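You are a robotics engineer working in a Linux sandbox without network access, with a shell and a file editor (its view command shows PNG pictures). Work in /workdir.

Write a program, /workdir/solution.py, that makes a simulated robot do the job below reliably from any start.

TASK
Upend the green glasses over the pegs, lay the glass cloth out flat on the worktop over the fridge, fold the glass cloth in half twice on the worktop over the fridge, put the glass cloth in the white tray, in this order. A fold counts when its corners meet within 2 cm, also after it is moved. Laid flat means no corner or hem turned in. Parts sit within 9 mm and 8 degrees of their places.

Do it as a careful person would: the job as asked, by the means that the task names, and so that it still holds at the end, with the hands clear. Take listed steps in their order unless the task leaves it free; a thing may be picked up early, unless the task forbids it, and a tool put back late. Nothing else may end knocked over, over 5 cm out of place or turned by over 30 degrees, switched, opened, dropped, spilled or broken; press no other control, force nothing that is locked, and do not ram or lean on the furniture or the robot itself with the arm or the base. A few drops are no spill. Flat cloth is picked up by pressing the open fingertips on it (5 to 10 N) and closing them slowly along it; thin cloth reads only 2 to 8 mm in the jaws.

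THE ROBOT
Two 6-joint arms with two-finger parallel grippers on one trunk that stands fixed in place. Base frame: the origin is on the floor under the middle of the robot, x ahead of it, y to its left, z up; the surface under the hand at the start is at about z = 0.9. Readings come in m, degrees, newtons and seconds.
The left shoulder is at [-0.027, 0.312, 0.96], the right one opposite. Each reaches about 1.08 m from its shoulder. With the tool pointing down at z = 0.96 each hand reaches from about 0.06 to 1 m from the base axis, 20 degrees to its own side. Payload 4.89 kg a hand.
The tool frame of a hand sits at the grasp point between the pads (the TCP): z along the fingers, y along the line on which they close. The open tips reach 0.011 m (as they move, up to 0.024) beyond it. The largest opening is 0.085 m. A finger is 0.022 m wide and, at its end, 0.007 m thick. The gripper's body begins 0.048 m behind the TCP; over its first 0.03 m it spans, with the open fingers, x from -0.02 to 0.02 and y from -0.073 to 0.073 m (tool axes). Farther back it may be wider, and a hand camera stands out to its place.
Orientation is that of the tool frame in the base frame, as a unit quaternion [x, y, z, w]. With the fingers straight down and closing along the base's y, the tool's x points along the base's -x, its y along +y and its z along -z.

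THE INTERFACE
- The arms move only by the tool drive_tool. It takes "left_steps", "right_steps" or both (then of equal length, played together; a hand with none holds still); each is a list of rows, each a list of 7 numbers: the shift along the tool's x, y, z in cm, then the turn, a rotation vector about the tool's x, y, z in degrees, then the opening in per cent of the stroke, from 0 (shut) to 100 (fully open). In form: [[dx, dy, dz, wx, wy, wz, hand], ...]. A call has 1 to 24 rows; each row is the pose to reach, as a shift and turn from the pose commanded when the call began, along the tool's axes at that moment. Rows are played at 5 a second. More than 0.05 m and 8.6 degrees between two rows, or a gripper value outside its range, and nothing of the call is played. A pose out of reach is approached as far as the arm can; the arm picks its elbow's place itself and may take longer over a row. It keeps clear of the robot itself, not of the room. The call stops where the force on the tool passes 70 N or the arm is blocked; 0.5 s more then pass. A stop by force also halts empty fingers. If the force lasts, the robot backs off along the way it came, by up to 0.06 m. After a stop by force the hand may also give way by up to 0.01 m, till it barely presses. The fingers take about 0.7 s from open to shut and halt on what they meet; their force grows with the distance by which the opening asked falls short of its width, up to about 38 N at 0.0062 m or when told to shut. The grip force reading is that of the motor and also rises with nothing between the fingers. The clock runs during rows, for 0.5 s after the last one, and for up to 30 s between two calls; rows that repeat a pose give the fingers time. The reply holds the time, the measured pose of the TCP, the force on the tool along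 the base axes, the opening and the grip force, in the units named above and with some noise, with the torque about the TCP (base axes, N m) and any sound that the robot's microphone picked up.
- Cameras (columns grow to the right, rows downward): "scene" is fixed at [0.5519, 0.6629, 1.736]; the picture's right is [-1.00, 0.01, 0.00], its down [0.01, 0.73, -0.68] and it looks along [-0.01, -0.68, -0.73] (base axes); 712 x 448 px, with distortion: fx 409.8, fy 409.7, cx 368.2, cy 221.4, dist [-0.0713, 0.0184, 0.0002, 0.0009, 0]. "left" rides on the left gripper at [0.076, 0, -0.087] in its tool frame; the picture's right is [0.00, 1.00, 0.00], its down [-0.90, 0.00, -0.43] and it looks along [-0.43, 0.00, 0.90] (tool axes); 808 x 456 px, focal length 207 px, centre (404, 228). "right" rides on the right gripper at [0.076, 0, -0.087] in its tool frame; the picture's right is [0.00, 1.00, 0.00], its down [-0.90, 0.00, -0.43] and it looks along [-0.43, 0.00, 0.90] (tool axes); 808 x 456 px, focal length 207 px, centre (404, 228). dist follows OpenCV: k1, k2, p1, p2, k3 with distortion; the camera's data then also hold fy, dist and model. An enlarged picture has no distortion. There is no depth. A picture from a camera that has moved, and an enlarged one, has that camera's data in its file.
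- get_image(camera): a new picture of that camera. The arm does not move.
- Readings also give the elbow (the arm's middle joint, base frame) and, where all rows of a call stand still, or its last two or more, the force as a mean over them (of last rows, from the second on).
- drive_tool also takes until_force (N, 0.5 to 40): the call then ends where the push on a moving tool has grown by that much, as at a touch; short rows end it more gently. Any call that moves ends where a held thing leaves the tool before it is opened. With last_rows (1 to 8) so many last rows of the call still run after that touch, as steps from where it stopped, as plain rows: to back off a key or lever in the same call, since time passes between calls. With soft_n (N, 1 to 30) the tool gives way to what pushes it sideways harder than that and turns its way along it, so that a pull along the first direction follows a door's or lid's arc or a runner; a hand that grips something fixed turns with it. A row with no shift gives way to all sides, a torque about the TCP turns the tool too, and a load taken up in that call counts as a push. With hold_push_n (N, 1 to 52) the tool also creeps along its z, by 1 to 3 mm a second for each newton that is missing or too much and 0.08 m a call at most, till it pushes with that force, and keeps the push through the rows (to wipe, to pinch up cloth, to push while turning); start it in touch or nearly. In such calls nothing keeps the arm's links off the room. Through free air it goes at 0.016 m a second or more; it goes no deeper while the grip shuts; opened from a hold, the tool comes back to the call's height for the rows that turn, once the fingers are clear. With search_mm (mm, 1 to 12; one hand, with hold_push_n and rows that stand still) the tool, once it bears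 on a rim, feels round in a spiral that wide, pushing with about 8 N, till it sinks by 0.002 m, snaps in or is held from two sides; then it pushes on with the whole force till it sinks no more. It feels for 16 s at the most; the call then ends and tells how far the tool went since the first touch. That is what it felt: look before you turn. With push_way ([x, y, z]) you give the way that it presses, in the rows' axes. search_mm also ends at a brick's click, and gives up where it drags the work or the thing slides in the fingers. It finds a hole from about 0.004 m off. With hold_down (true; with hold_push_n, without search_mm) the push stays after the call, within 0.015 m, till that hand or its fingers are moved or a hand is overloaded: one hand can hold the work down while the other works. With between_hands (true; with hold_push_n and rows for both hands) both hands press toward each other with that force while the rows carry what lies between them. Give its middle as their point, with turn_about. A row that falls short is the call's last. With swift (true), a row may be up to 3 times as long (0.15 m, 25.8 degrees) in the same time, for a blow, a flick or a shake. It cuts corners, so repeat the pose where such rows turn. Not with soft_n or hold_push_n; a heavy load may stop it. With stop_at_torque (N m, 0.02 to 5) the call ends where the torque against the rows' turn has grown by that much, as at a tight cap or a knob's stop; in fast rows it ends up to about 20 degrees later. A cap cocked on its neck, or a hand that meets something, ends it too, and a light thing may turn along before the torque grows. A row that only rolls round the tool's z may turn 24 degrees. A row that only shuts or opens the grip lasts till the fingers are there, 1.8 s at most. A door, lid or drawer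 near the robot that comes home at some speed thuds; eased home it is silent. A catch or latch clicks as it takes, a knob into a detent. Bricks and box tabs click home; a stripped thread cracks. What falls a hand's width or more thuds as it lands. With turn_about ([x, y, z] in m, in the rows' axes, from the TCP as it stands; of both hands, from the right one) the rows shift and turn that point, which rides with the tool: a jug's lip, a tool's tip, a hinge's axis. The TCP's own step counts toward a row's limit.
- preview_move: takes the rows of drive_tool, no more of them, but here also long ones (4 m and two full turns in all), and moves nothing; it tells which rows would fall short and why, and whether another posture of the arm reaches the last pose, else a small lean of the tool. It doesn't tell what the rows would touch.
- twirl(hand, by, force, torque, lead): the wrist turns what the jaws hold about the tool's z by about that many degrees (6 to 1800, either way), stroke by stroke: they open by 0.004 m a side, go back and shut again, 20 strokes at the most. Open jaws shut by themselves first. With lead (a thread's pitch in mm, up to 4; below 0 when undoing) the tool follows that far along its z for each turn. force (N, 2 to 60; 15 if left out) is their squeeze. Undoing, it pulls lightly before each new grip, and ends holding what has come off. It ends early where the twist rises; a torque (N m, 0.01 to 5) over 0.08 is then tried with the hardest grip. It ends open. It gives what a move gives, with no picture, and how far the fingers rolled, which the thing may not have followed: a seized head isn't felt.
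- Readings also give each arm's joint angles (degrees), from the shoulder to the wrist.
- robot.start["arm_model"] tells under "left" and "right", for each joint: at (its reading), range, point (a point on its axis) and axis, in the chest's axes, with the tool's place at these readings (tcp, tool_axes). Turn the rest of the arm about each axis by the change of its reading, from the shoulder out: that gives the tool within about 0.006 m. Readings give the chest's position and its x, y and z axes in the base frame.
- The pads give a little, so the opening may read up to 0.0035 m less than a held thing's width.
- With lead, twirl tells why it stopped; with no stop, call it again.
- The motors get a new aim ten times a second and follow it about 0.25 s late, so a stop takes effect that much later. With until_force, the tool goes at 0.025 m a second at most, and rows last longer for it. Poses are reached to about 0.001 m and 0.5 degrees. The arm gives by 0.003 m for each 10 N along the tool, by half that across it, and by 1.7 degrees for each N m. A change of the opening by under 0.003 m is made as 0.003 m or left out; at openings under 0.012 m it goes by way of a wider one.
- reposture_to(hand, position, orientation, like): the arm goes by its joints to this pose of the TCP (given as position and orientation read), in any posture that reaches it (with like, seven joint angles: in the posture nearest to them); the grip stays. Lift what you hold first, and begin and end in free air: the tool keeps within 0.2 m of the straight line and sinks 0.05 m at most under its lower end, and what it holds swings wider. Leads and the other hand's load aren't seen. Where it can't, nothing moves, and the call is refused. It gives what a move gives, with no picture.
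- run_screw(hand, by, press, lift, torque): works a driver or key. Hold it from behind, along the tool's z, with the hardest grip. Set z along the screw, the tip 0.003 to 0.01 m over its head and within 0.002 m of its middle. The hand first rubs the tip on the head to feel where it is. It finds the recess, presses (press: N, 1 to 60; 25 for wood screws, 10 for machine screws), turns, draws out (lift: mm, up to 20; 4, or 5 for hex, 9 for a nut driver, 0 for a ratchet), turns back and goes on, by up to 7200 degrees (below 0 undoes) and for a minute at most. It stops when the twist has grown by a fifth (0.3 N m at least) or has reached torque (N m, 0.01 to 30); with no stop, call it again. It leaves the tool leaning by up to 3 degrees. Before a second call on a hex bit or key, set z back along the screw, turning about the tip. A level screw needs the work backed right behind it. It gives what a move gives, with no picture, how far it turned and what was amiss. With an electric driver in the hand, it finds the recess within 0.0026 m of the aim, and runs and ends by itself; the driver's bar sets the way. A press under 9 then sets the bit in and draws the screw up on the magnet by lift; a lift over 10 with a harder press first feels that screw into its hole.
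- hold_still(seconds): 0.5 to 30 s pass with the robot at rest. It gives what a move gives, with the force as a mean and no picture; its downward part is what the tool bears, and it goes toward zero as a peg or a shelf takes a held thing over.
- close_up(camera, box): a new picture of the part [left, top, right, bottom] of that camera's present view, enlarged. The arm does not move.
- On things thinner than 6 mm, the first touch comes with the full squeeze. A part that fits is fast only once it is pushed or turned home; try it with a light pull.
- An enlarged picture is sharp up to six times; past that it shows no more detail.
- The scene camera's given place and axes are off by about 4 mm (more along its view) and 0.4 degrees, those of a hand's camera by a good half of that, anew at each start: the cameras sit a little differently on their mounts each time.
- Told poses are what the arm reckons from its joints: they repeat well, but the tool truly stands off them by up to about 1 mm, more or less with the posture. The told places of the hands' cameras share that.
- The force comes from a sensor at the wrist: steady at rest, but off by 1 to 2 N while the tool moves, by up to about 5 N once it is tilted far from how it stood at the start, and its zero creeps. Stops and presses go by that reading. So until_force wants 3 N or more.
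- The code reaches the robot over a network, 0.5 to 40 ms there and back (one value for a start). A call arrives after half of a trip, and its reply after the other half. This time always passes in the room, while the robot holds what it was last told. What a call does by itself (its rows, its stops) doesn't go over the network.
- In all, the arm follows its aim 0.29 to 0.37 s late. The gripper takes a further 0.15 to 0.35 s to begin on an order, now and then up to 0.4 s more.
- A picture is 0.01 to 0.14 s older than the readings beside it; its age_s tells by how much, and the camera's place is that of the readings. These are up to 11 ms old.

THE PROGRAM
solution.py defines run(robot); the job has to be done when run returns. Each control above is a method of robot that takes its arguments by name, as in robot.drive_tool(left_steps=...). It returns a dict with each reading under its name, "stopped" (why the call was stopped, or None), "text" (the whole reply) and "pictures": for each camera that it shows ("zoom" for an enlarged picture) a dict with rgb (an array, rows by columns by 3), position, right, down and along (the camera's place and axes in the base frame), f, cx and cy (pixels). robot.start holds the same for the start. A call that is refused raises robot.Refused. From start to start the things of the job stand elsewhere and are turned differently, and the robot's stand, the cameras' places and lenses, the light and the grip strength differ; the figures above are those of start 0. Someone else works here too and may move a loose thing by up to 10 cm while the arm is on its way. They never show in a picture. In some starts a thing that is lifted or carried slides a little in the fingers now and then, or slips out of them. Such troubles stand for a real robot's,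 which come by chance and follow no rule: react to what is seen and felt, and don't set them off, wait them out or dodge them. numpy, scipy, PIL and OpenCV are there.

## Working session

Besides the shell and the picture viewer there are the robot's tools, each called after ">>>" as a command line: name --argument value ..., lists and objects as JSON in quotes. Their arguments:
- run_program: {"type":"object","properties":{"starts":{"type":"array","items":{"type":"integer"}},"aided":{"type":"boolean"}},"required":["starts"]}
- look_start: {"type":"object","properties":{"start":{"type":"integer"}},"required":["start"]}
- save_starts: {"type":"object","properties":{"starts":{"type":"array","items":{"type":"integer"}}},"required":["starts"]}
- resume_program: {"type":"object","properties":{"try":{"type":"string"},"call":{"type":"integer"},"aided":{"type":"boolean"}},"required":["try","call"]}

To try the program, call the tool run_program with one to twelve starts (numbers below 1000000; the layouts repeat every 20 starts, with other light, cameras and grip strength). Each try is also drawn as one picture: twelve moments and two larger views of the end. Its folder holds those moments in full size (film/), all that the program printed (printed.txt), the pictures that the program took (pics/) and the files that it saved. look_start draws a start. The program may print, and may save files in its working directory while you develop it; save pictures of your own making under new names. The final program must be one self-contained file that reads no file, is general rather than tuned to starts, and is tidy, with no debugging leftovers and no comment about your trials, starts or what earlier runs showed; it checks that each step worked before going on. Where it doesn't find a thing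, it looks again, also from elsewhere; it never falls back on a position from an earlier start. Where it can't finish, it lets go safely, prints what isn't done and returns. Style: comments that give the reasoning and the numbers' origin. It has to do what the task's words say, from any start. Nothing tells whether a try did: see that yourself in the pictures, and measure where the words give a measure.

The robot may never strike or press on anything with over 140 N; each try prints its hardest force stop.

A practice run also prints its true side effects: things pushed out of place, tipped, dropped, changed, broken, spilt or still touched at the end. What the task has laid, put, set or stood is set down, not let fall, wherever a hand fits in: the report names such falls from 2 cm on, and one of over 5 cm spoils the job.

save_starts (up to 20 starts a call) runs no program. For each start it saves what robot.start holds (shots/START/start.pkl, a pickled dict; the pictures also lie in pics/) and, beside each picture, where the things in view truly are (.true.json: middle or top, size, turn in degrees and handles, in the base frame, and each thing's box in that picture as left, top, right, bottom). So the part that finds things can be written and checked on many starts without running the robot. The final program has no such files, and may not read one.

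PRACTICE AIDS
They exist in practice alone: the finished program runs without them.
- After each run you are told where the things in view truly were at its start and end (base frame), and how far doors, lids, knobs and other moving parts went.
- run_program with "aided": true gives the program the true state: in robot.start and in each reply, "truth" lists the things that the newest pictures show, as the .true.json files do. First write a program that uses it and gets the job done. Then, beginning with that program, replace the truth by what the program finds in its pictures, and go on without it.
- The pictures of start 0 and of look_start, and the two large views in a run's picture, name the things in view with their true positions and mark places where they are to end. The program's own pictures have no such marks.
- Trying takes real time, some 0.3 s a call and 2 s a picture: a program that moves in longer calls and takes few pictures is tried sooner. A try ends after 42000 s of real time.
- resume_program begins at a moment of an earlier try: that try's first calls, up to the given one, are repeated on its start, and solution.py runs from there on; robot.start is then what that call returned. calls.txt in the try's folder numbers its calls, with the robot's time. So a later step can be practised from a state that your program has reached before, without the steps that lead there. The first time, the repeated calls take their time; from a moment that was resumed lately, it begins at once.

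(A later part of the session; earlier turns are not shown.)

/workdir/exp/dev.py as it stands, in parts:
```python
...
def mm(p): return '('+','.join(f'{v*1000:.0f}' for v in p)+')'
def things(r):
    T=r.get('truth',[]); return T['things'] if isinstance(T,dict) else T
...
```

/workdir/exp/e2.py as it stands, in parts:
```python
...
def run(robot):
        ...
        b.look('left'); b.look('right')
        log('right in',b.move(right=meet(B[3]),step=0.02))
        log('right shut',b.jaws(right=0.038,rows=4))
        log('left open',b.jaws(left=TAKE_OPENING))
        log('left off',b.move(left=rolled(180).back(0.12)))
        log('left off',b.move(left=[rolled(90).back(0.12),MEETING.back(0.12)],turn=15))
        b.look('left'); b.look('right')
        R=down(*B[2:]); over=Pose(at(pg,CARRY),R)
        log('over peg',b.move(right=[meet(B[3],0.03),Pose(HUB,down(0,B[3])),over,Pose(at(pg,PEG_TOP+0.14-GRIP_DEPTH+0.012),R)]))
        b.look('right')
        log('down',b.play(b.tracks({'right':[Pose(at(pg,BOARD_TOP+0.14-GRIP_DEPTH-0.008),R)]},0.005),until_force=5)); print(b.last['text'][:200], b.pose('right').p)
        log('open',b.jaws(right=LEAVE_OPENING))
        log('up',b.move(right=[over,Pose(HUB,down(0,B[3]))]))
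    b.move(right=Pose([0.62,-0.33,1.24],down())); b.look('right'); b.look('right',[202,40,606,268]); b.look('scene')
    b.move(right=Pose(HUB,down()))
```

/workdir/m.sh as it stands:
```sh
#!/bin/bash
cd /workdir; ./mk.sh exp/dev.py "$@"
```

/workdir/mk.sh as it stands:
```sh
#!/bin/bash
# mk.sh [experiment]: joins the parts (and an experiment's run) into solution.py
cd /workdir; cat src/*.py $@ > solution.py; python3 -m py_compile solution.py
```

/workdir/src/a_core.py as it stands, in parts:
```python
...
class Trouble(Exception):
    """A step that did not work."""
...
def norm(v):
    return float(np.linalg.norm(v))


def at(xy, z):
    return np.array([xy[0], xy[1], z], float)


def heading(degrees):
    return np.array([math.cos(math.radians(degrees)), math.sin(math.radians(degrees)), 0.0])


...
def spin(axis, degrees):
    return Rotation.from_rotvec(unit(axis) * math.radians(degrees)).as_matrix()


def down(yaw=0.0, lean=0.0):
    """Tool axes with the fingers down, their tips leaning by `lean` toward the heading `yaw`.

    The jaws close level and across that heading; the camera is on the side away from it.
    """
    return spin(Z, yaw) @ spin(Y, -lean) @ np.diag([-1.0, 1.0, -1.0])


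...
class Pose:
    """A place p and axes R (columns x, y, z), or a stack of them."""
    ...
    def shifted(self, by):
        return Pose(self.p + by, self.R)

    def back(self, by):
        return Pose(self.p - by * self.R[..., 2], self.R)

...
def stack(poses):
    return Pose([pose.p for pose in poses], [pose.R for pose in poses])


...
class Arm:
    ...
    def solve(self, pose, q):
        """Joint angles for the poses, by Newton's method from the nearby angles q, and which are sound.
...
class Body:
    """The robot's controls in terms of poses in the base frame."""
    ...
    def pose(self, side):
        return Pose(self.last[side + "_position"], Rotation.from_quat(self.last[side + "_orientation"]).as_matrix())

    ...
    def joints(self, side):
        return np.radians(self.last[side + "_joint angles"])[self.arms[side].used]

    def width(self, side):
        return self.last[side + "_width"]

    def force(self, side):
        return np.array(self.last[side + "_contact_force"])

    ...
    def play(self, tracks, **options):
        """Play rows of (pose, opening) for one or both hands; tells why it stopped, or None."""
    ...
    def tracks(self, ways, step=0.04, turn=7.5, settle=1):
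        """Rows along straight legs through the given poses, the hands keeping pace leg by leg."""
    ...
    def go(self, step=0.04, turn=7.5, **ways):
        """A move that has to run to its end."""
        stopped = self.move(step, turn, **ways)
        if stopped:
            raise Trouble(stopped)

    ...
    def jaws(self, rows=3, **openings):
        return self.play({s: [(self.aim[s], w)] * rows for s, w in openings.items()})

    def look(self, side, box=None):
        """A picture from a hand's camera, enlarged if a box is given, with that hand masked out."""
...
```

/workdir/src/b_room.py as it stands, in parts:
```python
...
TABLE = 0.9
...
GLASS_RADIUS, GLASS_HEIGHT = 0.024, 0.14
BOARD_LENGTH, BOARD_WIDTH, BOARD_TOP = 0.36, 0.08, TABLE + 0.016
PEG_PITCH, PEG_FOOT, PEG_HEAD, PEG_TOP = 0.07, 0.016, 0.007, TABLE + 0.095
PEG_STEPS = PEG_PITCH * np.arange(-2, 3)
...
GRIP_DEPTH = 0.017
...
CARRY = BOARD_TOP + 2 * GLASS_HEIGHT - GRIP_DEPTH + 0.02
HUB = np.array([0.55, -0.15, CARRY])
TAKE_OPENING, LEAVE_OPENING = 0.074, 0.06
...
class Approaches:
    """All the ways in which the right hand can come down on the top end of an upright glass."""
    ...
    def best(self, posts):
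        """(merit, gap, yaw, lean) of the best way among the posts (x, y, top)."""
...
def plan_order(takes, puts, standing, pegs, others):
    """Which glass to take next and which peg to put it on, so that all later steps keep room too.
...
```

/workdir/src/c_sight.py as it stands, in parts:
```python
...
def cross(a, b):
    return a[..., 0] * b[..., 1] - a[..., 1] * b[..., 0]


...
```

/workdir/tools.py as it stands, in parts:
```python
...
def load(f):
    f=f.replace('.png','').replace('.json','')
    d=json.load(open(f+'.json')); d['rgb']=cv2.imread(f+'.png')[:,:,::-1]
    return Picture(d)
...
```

View /workdir/v/m.png

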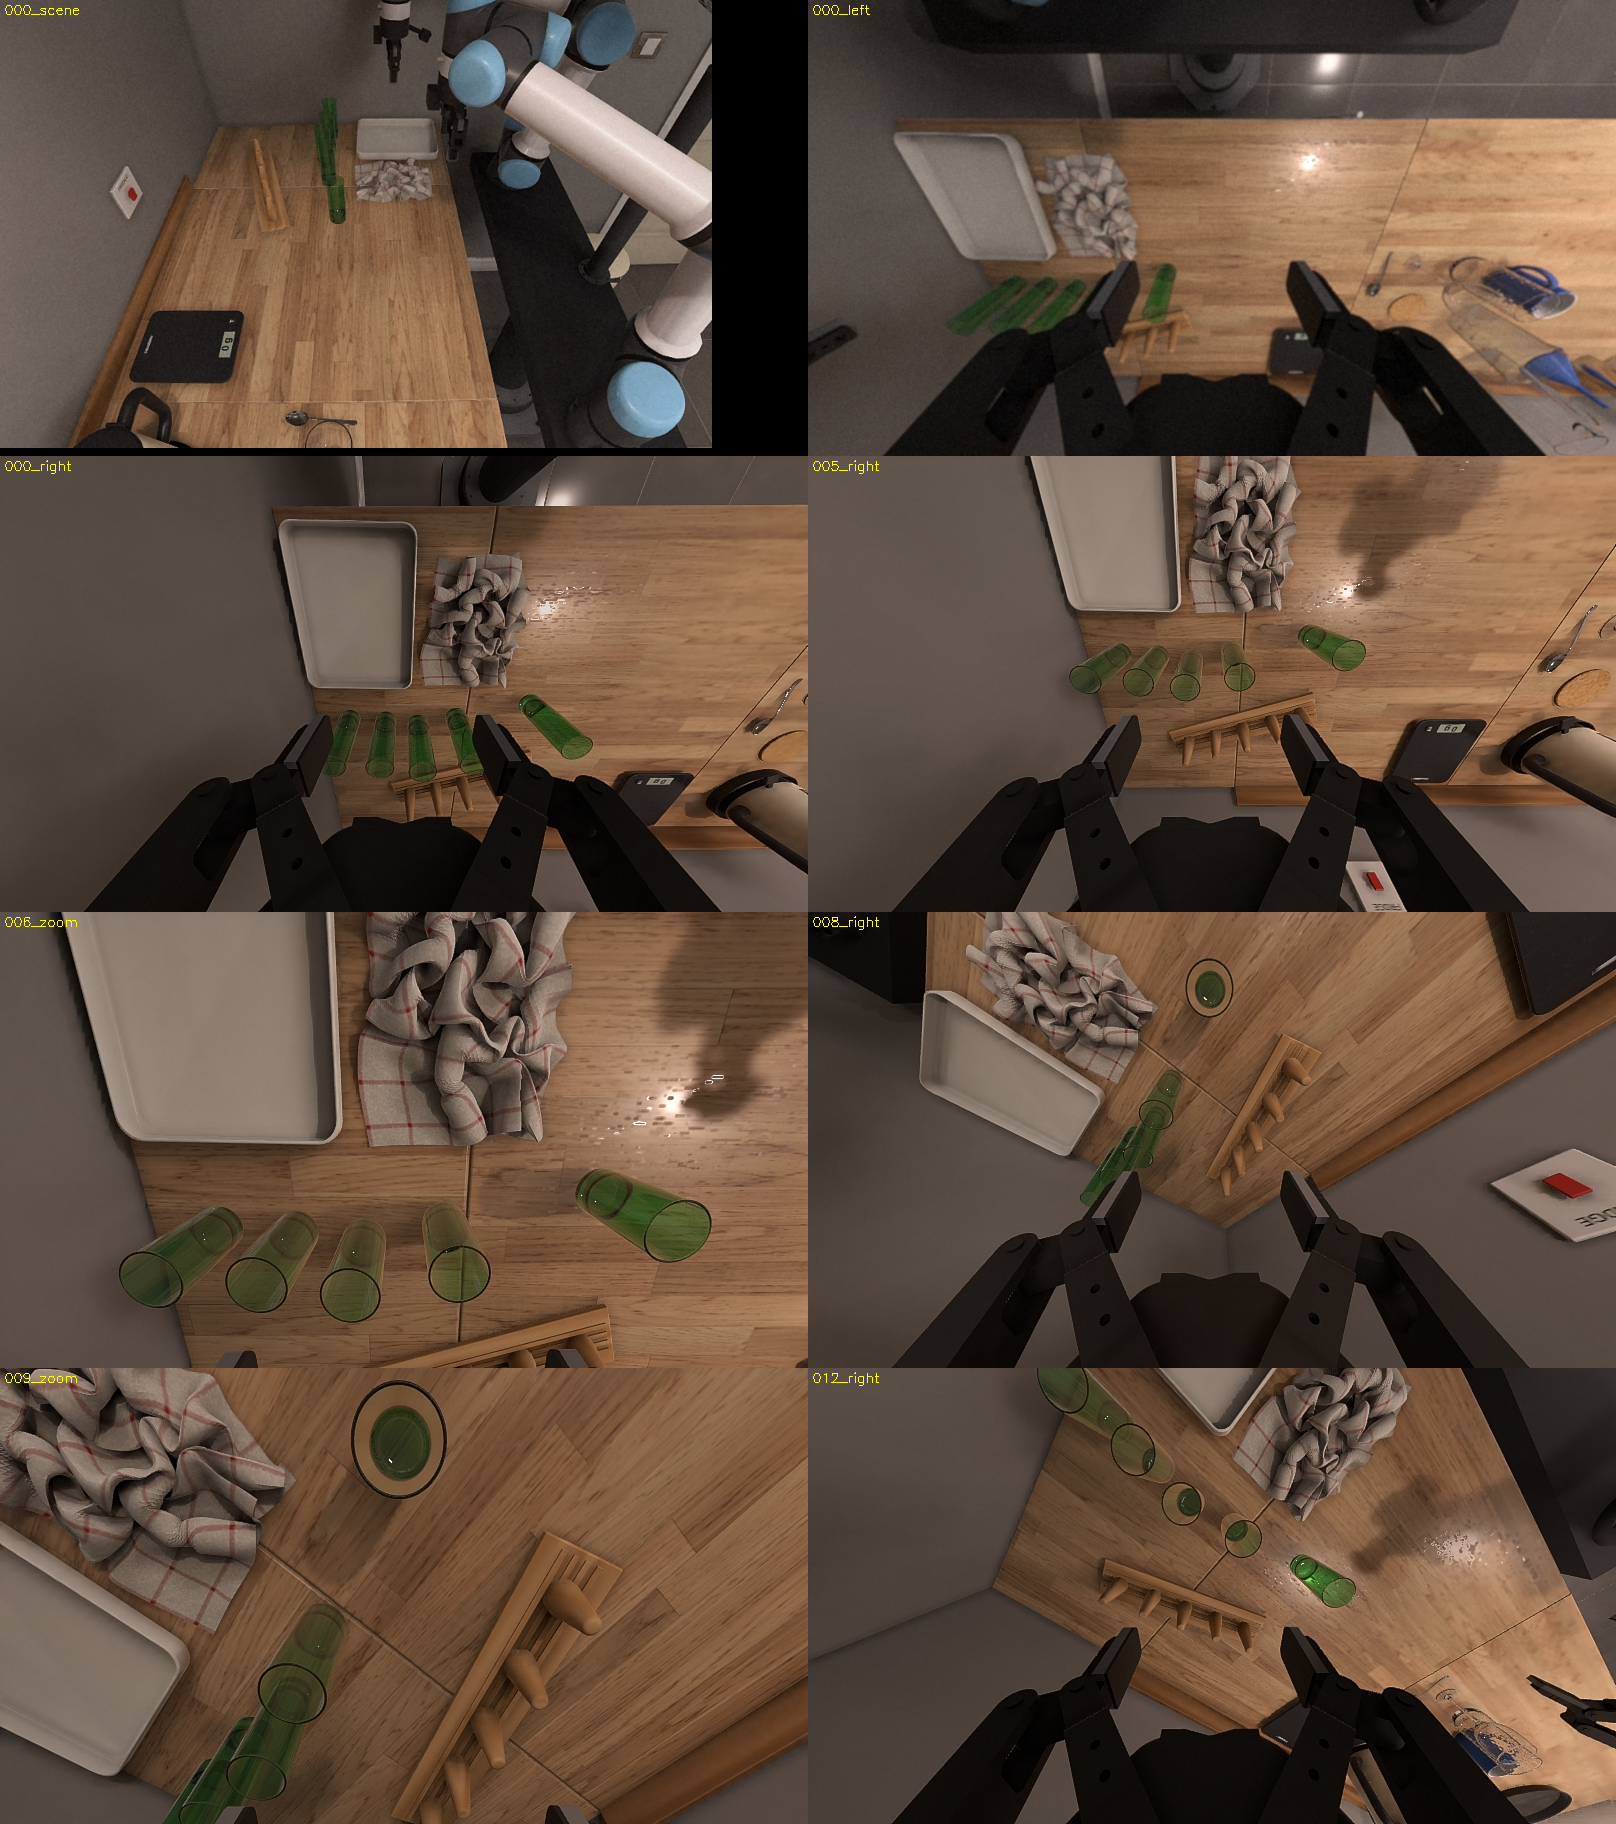

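```bash
cd /workdir && python3 - <<'E'
import json
print(json.dumps(json.load(open('shots/1/pics/000_right.true.json'))['things'][:3])[:1200])
print(json.load(open('runs/006_start0/pics/006_zoom.json')).keys())
E
cat > src/d_glass.py <<'E'


# One hand cannot upend a glass between its neighbours and the wall. So the right hand lifts it by its
# top, the left one takes its middle here and rolls it over, and the right one takes it back by its foot.
MEETING = Pose([0.55, -0.02, 1.06], down(-70, 52))
UPWARD = -MEETING.R[:, 0]
MEETING_AXES = np.array([MEETING.R[:, 1], np.cross(UPWARD, MEETING.R[:, 1]), UPWARD]).T
# From the first place the right hand's camera sees the glasses and the pegs, from the second all that is nearer.
GLASS_LOOKOUTS = Pose([0.73, -0.31, 1.21], down()), Pose([0.58, -0.2, 1.24], down())
GRIP_OPENING = 0.038


def meeting(lean, off=0.0):
    """The right hand at the upper end of the glass whose middle is at the meeting place, or `off` it."""
    return Pose(MEETING.p + UPWARD * (GLASS_HEIGHT / 2 - GRIP_DEPTH + off), MEETING_AXES @ down(0, lean))


def rolled(degrees):
    return Pose(MEETING.p, MEETING.R @ spin(Z, -degrees))


class GlassWork:
    """Upends the glasses over the pegs."""

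    def __init__(self, body):
        self.body, self.board, self.filled = body, None, []
        self.hub_joints = body.arms["right"].solve(stack([Pose(HUB, down())]), body.joints("right")[None])[0][0]

    @functools.cache
    def approaches(self, post, opening):
        return Approaches(self.body.arms["right"], self.hub_joints, post, post[2], opening)

    def posts(self):
        """The glasses on the pegs, as (x, y, top)."""
        return [(*self.board.peg(j), BOARD_TOP + GLASS_HEIGHT) for j in self.filled]

    def holds(self, side):
        return 0.04 < self.body.width(side) < 0.054

    def grip(self, side):
        self.body.jaws(4, **{side: GRIP_OPENING})
        self.check_hold(side)

    def check_hold(self, side):
        if not self.holds(side):
            raise Trouble("the %s hand holds no glass" % side)

    def survey(self, lookouts):
        body, pictures = self.body, []
        body.opening["right"] = 0.0
        for lookout in lookouts:
            body.go(right=lookout)
            pictures.append(body.look("right", [144, 0, 664, 294]))
            dev_glass(body, "survey")  # dev
        self.board = find_board(pictures, self.board, self.filled)
        return find_glasses(pictures, self.board)

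    def take(self, xy, yaw, lean):
        """Lift a glass by its top. False if it no longer stands there."""
        body, R = self.body, down(yaw, lean)
        body.opening["right"] = TAKE_OPENING
        for height, tolerance in ((CARRY, 0.012), (TABLE + GLASS_HEIGHT + 0.05, 0.012)):
            body.go(right=Pose(at(xy, height), R))
            near = [seen for seen in find_glasses([body.look("right")], self.board) if norm(seen - xy) < tolerance]
            dev_glass(body, "hover")  # dev
            if not near:
                body.go(right=Pose(at(xy, CARRY), R))
                return False
            xy = near[0] if height == CARRY else xy
        on = Pose(at(xy, TABLE + GLASS_HEIGHT - GRIP_DEPTH), R)
        if body.play(body.tracks({"right": [on]}, 0.01), until_force=6):
            raise Trouble("the fingers met something above the glass")
        self.grip("right")
        body.go(step=0.02, right=on.shifted(0.02 * Z))
        body.go(right=[Pose(at(xy, CARRY), R), Pose(HUB, down(0, lean))])
        self.check_hold("right")
        return True

    def turn_over(self, lean, new_lean):
        body = self.body
        body.go(right=[meeting(lean, 0.03), meeting(lean)])
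        body.look("left"); dev_glass(body, "met")  # dev
        body.go(step=0.02, left=MEETING)
        self.grip("left")
        body.jaws(right=TAKE_OPENING)
        body.go(right=[meeting(lean, 0.09), meeting(new_lean, 0.09)])
        body.go(turn=15, left=[rolled(90), rolled(180)])
        self.check_hold("left")
        body.look("right"); dev_glass(body, "rolled")  # dev
        body.go(step=0.02, right=meeting(new_lean))
        self.grip("right")
        body.jaws(left=TAKE_OPENING)
        body.go(left=rolled(180).back(0.12))
        body.go(turn=15, left=[rolled(90).back(0.12), MEETING.back(0.12)])
        body.look("left"); dev_glass(body, "retaken")  # dev

    def put(self, peg, yaw, lean):
        body, R = self.body, down(yaw, lean)
        body.go(right=[meeting(lean, 0.03), Pose(HUB, down(0, lean)), Pose(at(self.board.peg(peg), CARRY), R)])
        self.check_hold("right")
        self.board = find_board([body.look("right")], self.board, self.filled)
        dev_glass(body, "over peg")  # dev
        seated = Pose(at(self.board.peg(peg), BOARD_TOP + GLASS_HEIGHT - GRIP_DEPTH), R)
        body.go(right=seated.shifted((PEG_TOP - BOARD_TOP + 0.025) * Z))
        touched = body.play(body.tracks({"right": [seated.shifted(-0.02 * Z)]}, 0.005), until_force=5)
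        print("   seat", mm(body.pose("right").p - seated.p), body.force("right"), bool(touched))  # dev
        body.jaws(right=LEAVE_OPENING)
        body.go(right=Pose(at(seated.p, CARRY), R))
        self.filled.append(peg)

    def upend_all(self):
        body = self.body
        body.opening["left"] = TAKE_OPENING
        body.go(left=[Pose([0.45, 0.2, 1.2], down(-30, 20)), MEETING.back(0.12)])
        for _ in range(9):
            glasses = self.survey(GLASS_LOOKOUTS[:1] if self.filled else GLASS_LOOKOUTS[::-1])
            free = [j for j in range(len(PEG_STEPS)) if j not in self.filled]
            if not glasses or not free:
                return
            # Rounded to 4 mm, so that the ways worked out for a place serve again after the next look.
            standing = [(*np.round(xy / 0.004) * 0.004, TABLE + GLASS_HEIGHT) for xy in glasses]
            pegs = [(*np.round(self.board.peg(j) / 0.004) * 0.004, BOARD_TOP + GLASS_HEIGHT) for j in free]
            takes = [self.approaches(post, TAKE_OPENING) for post in standing]
            puts = [self.approaches(post, LEAVE_OPENING) for post in pegs]
            i, j = plan_order(takes, puts, standing, pegs, self.posts())
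            others = standing[:i] + standing[i + 1:] + self.posts()
            take, put = takes[i].best(others), puts[j].best(others)
            print("glass", mm(glasses[i]), np.array(take[1:]), "peg", free[j], np.array(put[1:]))  # dev
            if self.take(glasses[i], *take[2:]):
                self.turn_over(take[3], put[3])
                self.put(free[j], *put[2:])
E
python3 - <<'E'
from tools import *
A=np.cross(UPWARD,MEETING.R[:,2]); print(A,MEETING.R[:,1])
E
```

```text
[{"name": "peg board", "centre": [0.844, -0.355, 0.947], "size": [0.36, 0.08, 0.095], "yaw": -86.0, "tilt": 0, "foot_top_z": [0.9, 0.995], "box": [337, 309, 472, 360]}, {"name": "green juice glass", "centre": [0.727, -0.176, 0.97], "size": [0.048, 0.048, 0.14], "yaw": -108.0, "tilt": 0, "foot_top_z": [0.9, 1.04], "box": [466, 283, 503, 348]}, {"name": "green juice glass", "centre": [0.656, -0.282, 0.97], "size": [0.048, 0.048, 0.14], "yaw": -66.0, "tilt": 0, "foot_top_z": [0.9, 1.04], "box": [425, 259, 459, 323]}]
dict_keys(['position', 'right', 'down', 'along', 'f', 'cx', 'cy', 'age_s'])
[ 9.39692621e-01  3.42020143e-01 -2.77555756e-17] [0.93969262 0.34202014 0.        ]
```

```bash
cd /workdir && cat >> exp/dev.py <<'E'
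import json,builtins
LOG=open('log.txt','w'); _tr=open('truth.jsonl','w')
def print(*a): builtins.print(*a,file=LOG,flush=True)
def say(*a): builtins.print(*a,flush=True); print(*a)
def dev_glass(b,n):
    T=things(b.last); _tr.write(json.dumps(dict(n=n,t=b.last['time'],things=[t for t in T if 'juice' in t['name'] or 'peg' in t['name'] or t['name']=='white tray'],L=[b.pose('left').p.tolist(),b.pose('left').R.tolist(),b.width('left')],R=[b.pose('right').p.tolist(),b.pose('right').R.tolist(),b.width('right')]))+'\n'); _tr.flush()
    s='left' if n=='rolled' else 'right'; P=b.pose(s)
    G=sorted([t for t in T if 'juice' in t['name']],key=lambda t:norm(np.array(t['centre'])-P.p))
    print(f"{b.last['time']:.0f} {n} w {b.width('left')*1000:.0f} {b.width('right')*1000:.0f}",*([mm(P.R.T@(np.array(G[0]['centre'])-P.p)),'tilt',G[0]['tilt']] if G and n!='survey' else []))
E
cat > exp/e24.py <<'E'
class Board:
    def __init__(s,m,yaw): s.middle=np.array(m[:2]); s.yaw=yaw
    def peg(s,j): return s.middle+PEG_STEPS[j]*heading(s.yaw)[:2]
def find_board(pics,old,filled):
    t=[t for t in things(B.last) if t['name']=='peg board']
    return Board(t[0]['centre'],t[0]['yaw']) if t else old
def find_glasses(pics,board):
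    return [np.array(t['centre'][:2]) for t in things(B.last) if 'juice' in t['name'] and abs(t['centre'][2]-.97)<.004 and t['tilt']<5]
def run(robot):
    global B
    B=Body(robot); G=GlassWork(B)
    try: G.upend_all()
    except Trouble as e:
        say('TROUBLE',e,B.last['time']); B.look('right'); dev_glass(B,'trouble'); B.look('scene'); dev_glass(B,'trouble'); print(B.last['text'])
    say('filled',G.filled)
E
./m.sh exp/e24.py
```

```text
(no output)
```

>>> run_program --starts '[1,2,3,4,5,6,7,8,9,10,11,12]' --aided true

```text
start 1: the program ran to its end; ended at 282 s after 155 calls; force stops 0; side effects: none; picture: runs/035_start1/film.png
truly, at the start (base frame, m): peg board middle [0.844, -0.355, 0.947], turned -86.0 degrees; green juice glass middle [0.727, -0.176, 0.97], turned -108.0 degrees; green juice glass middle [0.656, -0.282, 0.97], turned -66.0 degrees; green juice glass middle [0.716, -0.363, 0.97], turned -56.0 degrees; green juice glass middle [0.658, -0.448, 0.97], turned -85.0 degrees; green juice glass middle [0.699, -0.54, 0.97], turned -74.0 degrees; glass cloth middle [0.473, -0.271, 0.916], its own corners [[0.364, -0.347, 0.901], [0.594, -0.361, 0.903], [0.588, -0.199, 0.901], [0.357, -0.215, 0.901]], 28% lying open; worktop over the fridge top [0.57, 0.06, 0.9], turned -90.0 degrees; cloth tray top [0.477, -0.482, 0.904], turned 2.0 degrees; white tray middle [0.477, -0.482, 0.915], turned 2.0 degrees
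truly, at the end (base frame, m): peg board middle [0.844, -0.355, 0.947], turned -86.0 degrees; green juice glass middle [0.834, -0.218, 0.986], turned -142.0 degrees; green juice glass middle [0.844, -0.357, 0.986], turned 176.0 degrees; green juice glass middle [0.855, -0.494, 0.986], turned -173.0 degrees; green juice glass middle [0.848, -0.426, 0.986], turned 155.0 degrees; green juice glass middle [0.839, -0.284, 0.986], turned 104.0 degrees; glass cloth middle [0.473, -0.271, 0.916], its own corners [[0.364, -0.347, 0.901], [0.594, -0.361, 0.903], [0.588, -0.199, 0.901], [0.357, -0.215, 0.901]], 28% lying open; worktop over the fridge top [0.57, 0.06, 0.9], turned -90.0 degrees; cloth tray top [0.477, -0.482, 0.904], turned 2.0 degrees; kitchen scale tare button middle [0.864, 0.205, 0.919], slid to -0.0 (shut 0.0, open 0.002); white tray middle [0.477, -0.482, 0.915], turned 2.0 degrees; teaspoon middle [0.65, 0.415, 0.907], turned -4.0 degrees
truly, parts that move: kitchen scale tare button slides from 0 (shut) to 2 (open) mm: -0 at the start, -0 to -0 on the way, -0 at the end; fridge wall switch turns from 0 (shut) to 14 (open) degrees: -0 at the start, -0 to -0 on the way, -0 at the end
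filled [4, 3, 2, 1, 0]

start 2: the program ran to its end; ended at 281 s after 155 calls; force stops 0; side effects: none; picture: runs/035_start2/film.png
truly, at the start (base frame, m): peg board middle [0.879, -0.278, 0.947], turned -88.0 degrees; green juice glass middle [0.625, -0.199, 0.97], turned -111.0 degrees; green juice glass middle [0.644, -0.282, 0.97], turned -70.0 degrees; green juice glass middle [0.738, -0.367, 0.97], turned -104.0 degrees; green juice glass middle [0.681, -0.446, 0.97], turned -92.0 degrees; green juice glass middle [0.687, -0.52, 0.97], turned -72.0 degrees; glass cloth middle [0.473, -0.271, 0.916], its own corners [[0.364, -0.347, 0.901], [0.594, -0.361, 0.903], [0.588, -0.199, 0.901], [0.357, -0.215, 0.901]], 28% lying open; worktop over the fridge top [0.57, 0.06, 0.9], turned -90.0 degrees; cloth tray top [0.485, -0.486, 0.904], turned 4.0 degrees; white tray middle [0.485, -0.486, 0.915], turned 4.0 degrees
truly, at the end (base frame, m): peg board middle [0.879, -0.278, 0.947], turned -88.0 degrees; green juice glass middle [0.878, -0.209, 0.986], turned 1.0 degrees; green juice glass middle [0.881, -0.348, 0.986], turned 129.0 degrees; green juice glass middle [0.886, -0.418, 0.986], turned -86.0 degrees; green juice glass middle [0.879, -0.278, 0.986], turned 144.0 degrees; green juice glass middle [0.876, -0.138, 0.986], turned -167.0 degrees; glass cloth middle [0.473, -0.271, 0.916], its own corners [[0.364, -0.347, 0.901], [0.594, -0.361, 0.903], [0.588, -0.199, 0.901], [0.357, -0.215, 0.901]], 28% lying open; worktop over the fridge top [0.57, 0.06, 0.9], turned -90.0 degrees; cloth tray top [0.485, -0.486, 0.904], turned 4.0 degrees; white tray middle [0.485, -0.486, 0.915], turned 4.0 degrees; kitchen scale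 tare button middle [0.864, 0.205, 0.919], slid to -0.0 (shut 0.0, open 0.002); teaspoon middle [0.65, 0.415, 0.907], turned -4.0 degrees
truly, parts that move: kitchen scale tare button slides from 0 (shut) to 2 (open) mm: -0 at the start, -0 to -0 on the way, -0 at the end; fridge wall switch turns from 0 (shut) to 14 (open) degrees: -0 at the start, -0 to -0 on the way, -0 at the end
filled [4, 3, 2, 0, 1]

start 3: the program ran to its end; ended at 286 s after 155 calls; force stops 0; side effects: none; picture: runs/035_start3/film.png
truly, at the start (base frame, m): peg board middle [0.872, -0.247, 0.947], turned -78.0 degrees; green juice glass middle [0.712, -0.091, 0.97], turned -89.0 degrees; green juice glass middle [0.641, -0.271, 0.97], turned -94.0 degrees; green juice glass middle [0.694, -0.336, 0.97], turned -87.0 degrees; green juice glass middle [0.719, -0.447, 0.97], turned -81.0 degrees; green juice glass middle [0.706, -0.533, 0.97], turned -79.0 degrees; glass cloth middle [0.473, -0.271, 0.916], its own corners [[0.364, -0.347, 0.901], [0.594, -0.361, 0.903], [0.588, -0.199, 0.901], [0.357, -0.215, 0.901]], 28% lying open; worktop over the fridge top [0.57, 0.06, 0.9], turned -90.0 degrees; cloth tray top [0.494, -0.49, 0.904], turned -1.0 degrees; white tray middle [0.494, -0.49, 0.915], turned -1.0 degrees
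truly, at the end (base frame, m): peg board middle [0.872, -0.247, 0.947], turned -78.0 degrees; green juice glass middle [0.843, -0.11, 0.986], turned -142.0 degrees; green juice glass middle [0.86, -0.178, 0.986], turned -147.0 degrees; green juice glass middle [0.873, -0.247, 0.986], turned 176.0 degrees; green juice glass middle [0.902, -0.383, 0.986], turned -169.0 degrees; green juice glass middle [0.887, -0.315, 0.986], turned 120.0 degrees; glass cloth middle [0.473, -0.271, 0.916], its own corners [[0.364, -0.347, 0.901], [0.594, -0.361, 0.903], [0.588, -0.199, 0.901], [0.357, -0.215, 0.901]], 28% lying open; worktop over the fridge top [0.57, 0.06, 0.9], turned -90.0 degrees; cloth tray top [0.494, -0.49, 0.904], turned -1.0 degrees; white tray middle [0.494, -0.49, 0.915], turned -1.0 degrees; kitchen scale tare button middle [0.864, 0.205, 0.919], slid to -0.0 (shut 0.0, open 0.002); teaspoon middle [0.65, 0.415, 0.907], turned -4.0 degrees
truly, parts that move: kitchen scale tare button slides from 0 (shut) to 2 (open) mm: -0 at the start, -0 to -0 on the way, -0 at the end; fridge wall switch turns from 0 (shut) to 14 (open) degrees: -0 at the start, -0 to -0 on the way, -0 at the end
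filled [4, 3, 2, 1, 0]

start 4: the program ran to its end; ended at 279 s after 155 calls; force stops 0; side effects: none; picture: runs/035_start4/film.png
truly, at the start (base frame, m): peg board middle [0.8, -0.303, 0.947], turned -80.0 degrees; green juice glass middle [0.633, -0.139, 0.97], turned -89.0 degrees; green juice glass middle [0.636, -0.252, 0.97], turned -70.0 degrees; green juice glass middle [0.643, -0.331, 0.97], turned -106.0 degrees; green juice glass middle [0.671, -0.433, 0.97], turned -98.0 degrees; green juice glass middle [0.706, -0.538, 0.97], turned -93.0 degrees; glass cloth middle [0.473, -0.271, 0.916], its own corners [[0.364, -0.347, 0.901], [0.594, -0.361, 0.903], [0.588, -0.199, 0.901], [0.357, -0.215, 0.901]], 28% lying open; worktop over the fridge top [0.57, 0.06, 0.9], turned -90.0 degrees; cloth tray top [0.488, -0.484, 0.904], turned 3.0 degrees; white tray middle [0.488, -0.484, 0.915], turned 3.0 degrees
truly, at the end (base frame, m): peg board middle [0.8, -0.303, 0.947], turned -80.0 degrees; green juice glass middle [0.789, -0.234, 0.986], turned -180.0 degrees; green juice glass middle [0.811, -0.374, 0.986], turned 122.0 degrees; green juice glass middle [0.777, -0.166, 0.986], turned -75.0 degrees; green juice glass middle [0.824, -0.441, 0.986], turned -144.0 degrees; green juice glass middle [0.802, -0.303, 0.986], turned -166.0 degrees; glass cloth middle [0.473, -0.271, 0.916], its own corners [[0.364, -0.347, 0.901], [0.594, -0.361, 0.903], [0.588, -0.199, 0.901], [0.357, -0.215, 0.901]], 28% lying open; worktop over the fridge top [0.57, 0.06, 0.9], turned -90.0 degrees; cloth tray top [0.488, -0.484, 0.904], turned 3.0 degrees; white tray middle [0.488, -0.484, 0.915], turned 3.0 degrees; kitchen scale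 tare button middle [0.864, 0.205, 0.919], slid to -0.0 (shut 0.0, open 0.002)
truly, parts that move: kitchen scale tare button slides from 0 (shut) to 2 (open) mm: -0 at the start, -0 to -0 on the way, -0 at the end; fridge wall switch turns from 0 (shut) to 14 (open) degrees: -0 at the start, -0 to -0 on the way, -0 at the end
filled [4, 2, 3, 0, 1]

start 5: the program ran to its end; ended at 61 s after 35 calls; force stops 0; side effects: none; picture: runs/035_start5/film.png
truly, at the start (base frame, m): peg board middle [0.778, -0.285, 0.947], turned -85.0 degrees; green juice glass middle [0.666, -0.118, 0.97], turned -74.0 degrees; green juice glass middle [0.677, -0.292, 0.97], turned -89.0 degrees; green juice glass middle [0.66, -0.364, 0.97], turned -89.0 degrees; green juice glass middle [0.667, -0.443, 0.97], turned -97.0 degrees; green juice glass middle [0.699, -0.557, 0.97], turned -88.0 degrees; glass cloth middle [0.473, -0.271, 0.916], its own corners [[0.364, -0.347, 0.901], [0.594, -0.36, 0.903], [0.588, -0.198, 0.901], [0.357, -0.215, 0.901]], 28% lying open; worktop over the fridge top [0.57, 0.06, 0.9], turned -90.0 degrees; cloth tray top [0.481, -0.485, 0.904], turned 0.0 degrees; white tray middle [0.481, -0.485, 0.915], turned 0.0 degrees
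truly, at the end (base frame, m): 
truly, parts that move: kitchen scale tare button slides from 0 (shut) to 2 (open) mm: -0 at the start, -0 to -0 on the way, -0 at the end; fridge wall switch turns from 0 (shut) to 14 (open) degrees: -0 at the start, -0 to -0 on the way, -0 at the end
filled [2]

start 6: the program ran to its end; ended at 230 s after 126 calls; force stops 0; side effects: none; picture: runs/035_start6/film.png
truly, at the start (base frame, m): peg board middle [0.842, -0.25, 0.947], turned -95.0 degrees; green juice glass middle [0.573, -0.118, 0.97], turned -103.0 degrees; green juice glass middle [0.634, -0.285, 0.97], turned -99.0 degrees; green juice glass middle [0.738, -0.34, 0.97], turned -130.0 degrees; green juice glass middle [0.707, -0.425, 0.97], turned -96.0 degrees; green juice glass middle [0.742, -0.53, 0.97], turned -116.0 degrees; glass cloth middle [0.473, -0.271, 0.916], its own corners [[0.364, -0.347, 0.901], [0.594, -0.36, 0.903], [0.588, -0.198, 0.901], [0.357, -0.215, 0.901]], 28% lying open; worktop over the fridge top [0.57, 0.06, 0.9], turned -90.0 degrees; cloth tray top [0.48, -0.478, 0.904], turned 2.0 degrees; white tray middle [0.48, -0.478, 0.915], turned 2.0 degrees
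truly, at the end (base frame, m): peg board middle [0.842, -0.25, 0.947], turned -95.0 degrees; green juice glass middle [0.529, -0.051, 0.924], turned -155.0 degrees; green juice glass middle [0.836, -0.318, 0.986], turned -1.0 degrees; green juice glass middle [0.834, -0.389, 0.986], turned -12.0 degrees; green juice glass middle [0.856, -0.108, 0.986], turned -105.0 degrees; green juice glass middle [0.843, -0.249, 0.986], turned -134.0 degrees; glass cloth middle [0.473, -0.271, 0.916], its own corners [[0.364, -0.347, 0.901], [0.594, -0.36, 0.903], [0.588, -0.198, 0.901], [0.357, -0.215, 0.901]], 28% lying open; worktop over the fridge top [0.57, 0.06, 0.9], turned -90.0 degrees; cloth tray top [0.48, -0.478, 0.904], turned 2.0 degrees; white tray middle [0.48, -0.478, 0.915], turned 2.0 degrees; kitchen scale tare button middle [0.864, 0.205, 0.919], slid to -0.0 (shut 0.0, open 0.002); teaspoon middle [0.65, 0.415, 0.907], turned -4.0 degrees
truly, parts that move: kitchen scale tare button slides from 0 (shut) to 2 (open) mm: -0 at the start, -0 to -0 on the way, -0 at the end; fridge wall switch turns from 0 (shut) to 14 (open) degrees: -0 at the start, -0 to -0 on the way, -0 at the end
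filled [4, 0, 2, 3]

start 7: the program ran to its end; ended at 64 s after 35 calls; force stops 0; side effects: none; picture: runs/035_start7/film.png
truly, at the start (base frame, m): peg board middle [0.789, -0.341, 0.947], turned -89.0 degrees; green juice glass middle [0.657, -0.084, 0.97], turned -127.0 degrees; green juice glass middle [0.692, -0.269, 0.97], turned -107.0 degrees; green juice glass middle [0.696, -0.351, 0.97], turned -88.0 degrees; green juice glass middle [0.704, -0.444, 0.97], turned -85.0 degrees; green juice glass middle [0.676, -0.528, 0.97], turned -77.0 degrees; glass cloth middle [0.473, -0.271, 0.916], its own corners [[0.364, -0.347, 0.901], [0.594, -0.361, 0.903], [0.588, -0.199, 0.901], [0.357, -0.215, 0.901]], 28% lying open; worktop over the fridge top [0.57, 0.06, 0.9], turned -90.0 degrees; cloth tray top [0.496, -0.486, 0.904], turned 0.0 degrees; white tray middle [0.496, -0.486, 0.915], turned 0.0 degrees
truly, at the end (base frame, m): 
truly, parts that move: kitchen scale tare button slides from 0 (shut) to 2 (open) mm: -0 at the start, -0 to -0 on the way, -0 at the end; fridge wall switch turns from 0 (shut) to 14 (open) degrees: -0 at the start, -0 to -0 on the way, -0 at the end
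filled [4]

start 8: the program ran to its end; ended at 281 s after 155 calls; force stops 0; side effects: none; picture: runs/035_start8/film.png
truly, at the start (base frame, m): peg board middle [0.878, -0.253, 0.947], turned -71.0 degrees; green juice glass middle [0.691, -0.169, 0.97], turned -112.0 degrees; green juice glass middle [0.734, -0.26, 0.97], turned -104.0 degrees; green juice glass middle [0.724, -0.355, 0.97], turned -76.0 degrees; green juice glass middle [0.701, -0.437, 0.97], turned -95.0 degrees; green juice glass middle [0.667, -0.529, 0.97], turned -84.0 degrees; glass cloth middle [0.473, -0.271, 0.916], its own corners [[0.364, -0.347, 0.901], [0.594, -0.361, 0.903], [0.588, -0.199, 0.901], [0.357, -0.215, 0.901]], 28% lying open; worktop over the fridge top [0.57, 0.06, 0.9], turned -90.0 degrees; cloth tray top [0.484, -0.485, 0.904], turned 3.0 degrees; white tray middle [0.484, -0.485, 0.915], turned 3.0 degrees
truly, at the end (base frame, m): peg board middle [0.878, -0.253, 0.947], turned -71.0 degrees; green juice glass middle [0.831, -0.121, 0.986], turned -130.0 degrees; green juice glass middle [0.854, -0.187, 0.986], turned -144.0 degrees; green juice glass middle [0.926, -0.383, 0.986], turned -50.0 degrees; green juice glass middle [0.903, -0.319, 0.986], turned 164.0 degrees; green juice glass middle [0.878, -0.252, 0.986], turned 135.0 degrees; glass cloth middle [0.473, -0.271, 0.916], its own corners [[0.364, -0.347, 0.901], [0.594, -0.361, 0.903], [0.588, -0.199, 0.901], [0.357, -0.215, 0.901]], 28% lying open; worktop over the fridge top [0.57, 0.06, 0.9], turned -90.0 degrees; cloth tray top [0.484, -0.485, 0.904], turned 3.0 degrees; white tray middle [0.484, -0.485, 0.915], turned 3.0 degrees; kitchen scale tare button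 middle [0.864, 0.205, 0.919], slid to -0.0 (shut 0.0, open 0.002); teaspoon middle [0.65, 0.415, 0.907], turned -4.0 degrees
truly, parts that move: kitchen scale tare button slides from 0 (shut) to 2 (open) mm: -0 at the start, -0 to -0 on the way, -0 at the end; fridge wall switch turns from 0 (shut) to 14 (open) degrees: -0 at the start, -0 to -0 on the way, -0 at the end
filled [4, 3, 2, 1, 0]

start 9: the program ran to its end; ended at 224 s after 125 calls; force stops 0; side effects: none; picture: runs/035_start9/film.png
truly, at the start (base frame, m): peg board middle [0.872, -0.307, 0.947], turned -106.0 degrees; green juice glass middle [0.566, -0.104, 0.97], turned -55.0 degrees; green juice glass middle [0.739, -0.254, 0.97], turned -87.0 degrees; green juice glass middle [0.713, -0.361, 0.97], turned -125.0 degrees; green juice glass middle [0.716, -0.438, 0.97], turned -89.0 degrees; green juice glass middle [0.696, -0.531, 0.97], turned -107.0 degrees; glass cloth middle [0.473, -0.271, 0.916], its own corners [[0.364, -0.347, 0.901], [0.594, -0.361, 0.903], [0.588, -0.199, 0.901], [0.357, -0.215, 0.901]], 28% lying open; worktop over the fridge top [0.57, 0.06, 0.9], turned -90.0 degrees; cloth tray top [0.48, -0.494, 0.904], turned 0.0 degrees; white tray middle [0.48, -0.494, 0.915], turned 0.0 degrees
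truly, at the end (base frame, m): peg board middle [0.872, -0.307, 0.947], turned -106.0 degrees; green juice glass middle [0.549, -0.05, 0.924], turned 15.0 degrees; green juice glass middle [0.911, -0.172, 0.986], turned -75.0 degrees; green juice glass middle [0.872, -0.307, 0.986], turned 5.0 degrees; green juice glass middle [0.892, -0.237, 0.986], turned -112.0 degrees; green juice glass middle [0.831, -0.44, 0.986], turned 179.0 degrees; glass cloth middle [0.473, -0.271, 0.916], its own corners [[0.364, -0.347, 0.901], [0.594, -0.361, 0.903], [0.588, -0.199, 0.901], [0.357, -0.215, 0.901]], 28% lying open; worktop over the fridge top [0.57, 0.06, 0.9], turned -90.0 degrees; cloth tray top [0.48, -0.494, 0.904], turned 0.0 degrees; kitchen scale tare button middle [0.864, 0.205, 0.919], slid to -0.0 (shut 0.0, open 0.002); white tray middle [0.48, -0.494, 0.915], turned 0.0 degrees; teaspoon middle [0.65, 0.415, 0.907], turned -4.0 degrees
truly, parts that move: kitchen scale tare button slides from 0 (shut) to 2 (open) mm: -0 at the start, -0 to -0 on the way, -0 at the end; fridge wall switch turns from 0 (shut) to 14 (open) degrees: -0 at the start, -0 to -0 on the way, -0 at the end
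filled [0, 1, 2, 4]

start 10: the program ran to its end; ended at 283 s after 155 calls; force stops 0; side effects: none; picture: runs/035_start10/film.png
truly, at the start (base frame, m): peg board middle [0.865, -0.294, 0.947], turned -70.0 degrees; green juice glass middle [0.641, -0.114, 0.97], turned -64.0 degrees; green juice glass middle [0.642, -0.263, 0.97], turned -109.0 degrees; green juice glass middle [0.711, -0.337, 0.97], turned -89.0 degrees; green juice glass middle [0.715, -0.406, 0.97], turned -101.0 degrees; green juice glass middle [0.67, -0.507, 0.97], turned -129.0 degrees; glass cloth middle [0.473, -0.271, 0.916], its own corners [[0.364, -0.347, 0.901], [0.594, -0.36, 0.903], [0.588, -0.198, 0.901], [0.357, -0.215, 0.901]], 28% lying open; worktop over the fridge top [0.57, 0.06, 0.9], turned -90.0 degrees; cloth tray top [0.471, -0.481, 0.904], turned 0.0 degrees; white tray middle [0.471, -0.481, 0.915], turned 0.0 degrees
truly, at the end (base frame, m): peg board middle [0.865, -0.294, 0.947], turned -70.0 degrees; green juice glass middle [0.817, -0.162, 0.986], turned -172.0 degrees; green juice glass middle [0.841, -0.229, 0.986], turned -125.0 degrees; green juice glass middle [0.866, -0.293, 0.986], turned -151.0 degrees; green juice glass middle [0.917, -0.427, 0.986], turned 175.0 degrees; green juice glass middle [0.887, -0.36, 0.986], turned -161.0 degrees; glass cloth middle [0.473, -0.271, 0.916], its own corners [[0.364, -0.347, 0.901], [0.594, -0.36, 0.903], [0.588, -0.198, 0.901], [0.357, -0.215, 0.901]], 28% lying open; worktop over the fridge top [0.57, 0.06, 0.9], turned -90.0 degrees; cloth tray top [0.471, -0.481, 0.904], turned 0.0 degrees; kitchen scale tare button middle [0.864, 0.205, 0.919], slid to -0.0 (shut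 0.0, open 0.002); white tray middle [0.471, -0.481, 0.915], turned 0.0 degrees; teaspoon middle [0.65, 0.415, 0.907], turned -4.0 degrees
truly, parts that move: kitchen scale tare button slides from 0 (shut) to 2 (open) mm: -0 at the start, -0 to -0 on the way, -0 at the end; fridge wall switch turns from 0 (shut) to 14 (open) degrees: -0 at the start, -0 to -0 on the way, -0 at the end
filled [4, 3, 2, 1, 0]

start 11: the program ran to its end; ended at 64 s after 35 calls; force stops 0; side effects: none; picture: runs/035_start11/film.png
truly, at the start (base frame, m): peg board middle [0.834, -0.344, 0.947], turned -92.0 degrees; green juice glass middle [0.662, -0.16, 0.97], turned -101.0 degrees; green juice glass middle [0.689, -0.271, 0.97], turned -104.0 degrees; green juice glass middle [0.657, -0.339, 0.97], turned -89.0 degrees; green juice glass middle [0.727, -0.347, 0.97], turned -86.0 degrees; green juice glass middle [0.73, -0.499, 0.97], turned -121.0 degrees; glass cloth middle [0.473, -0.271, 0.916], its own corners [[0.364, -0.347, 0.901], [0.594, -0.36, 0.903], [0.588, -0.198, 0.901], [0.357, -0.215, 0.901]], 28% lying open; worktop over the fridge top [0.57, 0.06, 0.9], turned -90.0 degrees; cloth tray top [0.491, -0.493, 0.904], turned -2.0 degrees; white tray middle [0.491, -0.493, 0.915], turned -2.0 degrees
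truly, at the end (base frame, m): 
truly, parts that move: kitchen scale tare button slides from 0 (shut) to 2 (open) mm: -0 at the start, -0 to -0 on the way, -0 at the end
filled [4]

start 12: the program ran to its end; ended at 282 s after 155 calls; force stops 0; side effects: none; picture: runs/035_start12/film.png
truly, at the start (base frame, m): peg board middle [0.829, -0.344, 0.947], turned -73.0 degrees; green juice glass middle [0.687, -0.064, 0.97], turned -99.0 degrees; green juice glass middle [0.682, -0.258, 0.97], turned -96.0 degrees; green juice glass middle [0.675, -0.36, 0.97], turned -98.0 degrees; green juice glass middle [0.681, -0.441, 0.97], turned -104.0 degrees; green juice glass middle [0.697, -0.538, 0.97], turned -88.0 degrees; glass cloth middle [0.473, -0.271, 0.916], its own corners [[0.364, -0.347, 0.901], [0.594, -0.36, 0.903], [0.588, -0.198, 0.901], [0.357, -0.215, 0.901]], 28% lying open; worktop over the fridge top [0.57, 0.06, 0.9], turned -90.0 degrees; cloth tray top [0.49, -0.482, 0.904], turned -2.0 degrees; white tray middle [0.49, -0.482, 0.915], turned -2.0 degrees
truly, at the end (base frame, m): peg board middle [0.829, -0.344, 0.947], turned -73.0 degrees; green juice glass middle [0.807, -0.278, 0.986], turned -150.0 degrees; green juice glass middle [0.848, -0.411, 0.986], turned -153.0 degrees; green juice glass middle [0.871, -0.478, 0.986], turned 169.0 degrees; green juice glass middle [0.789, -0.209, 0.986], turned -116.0 degrees; green juice glass middle [0.831, -0.345, 0.986], turned -171.0 degrees; glass cloth middle [0.473, -0.271, 0.916], its own corners [[0.364, -0.347, 0.901], [0.594, -0.36, 0.903], [0.588, -0.198, 0.901], [0.357, -0.215, 0.901]], 28% lying open; worktop over the fridge top [0.57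, 0.06, 0.9], turned -90.0 degrees; cloth tray top [0.49, -0.482, 0.904], turned -2.0 degrees; white tray middle [0.49, -0.482, 0.915], turned -2.0 degrees; kitchen scale tare button middle [0.864, 0.205, 0.919], slid to -0.0 (shut 0.0, open 0.002); teaspoon middle [0.65, 0.415, 0.907], turned -4.0 degrees
truly, parts that move: kitchen scale tare button slides from 0 (shut) to 2 (open) mm: -0 at the start, -0 to -0 on the way, -0 at the end; fridge wall switch turns from 0 (shut) to 14 (open) degrees: -0 at the start, -0 to -0 on the way, -0 at the end
filled [4, 0, 2, 3, 1]
```

```bash
cd /workdir; ls runs/035_start1
```

```text
calls.txt
film
film.png
log.txt
pics
printed.txt
solution.py
truth.jsonl
```

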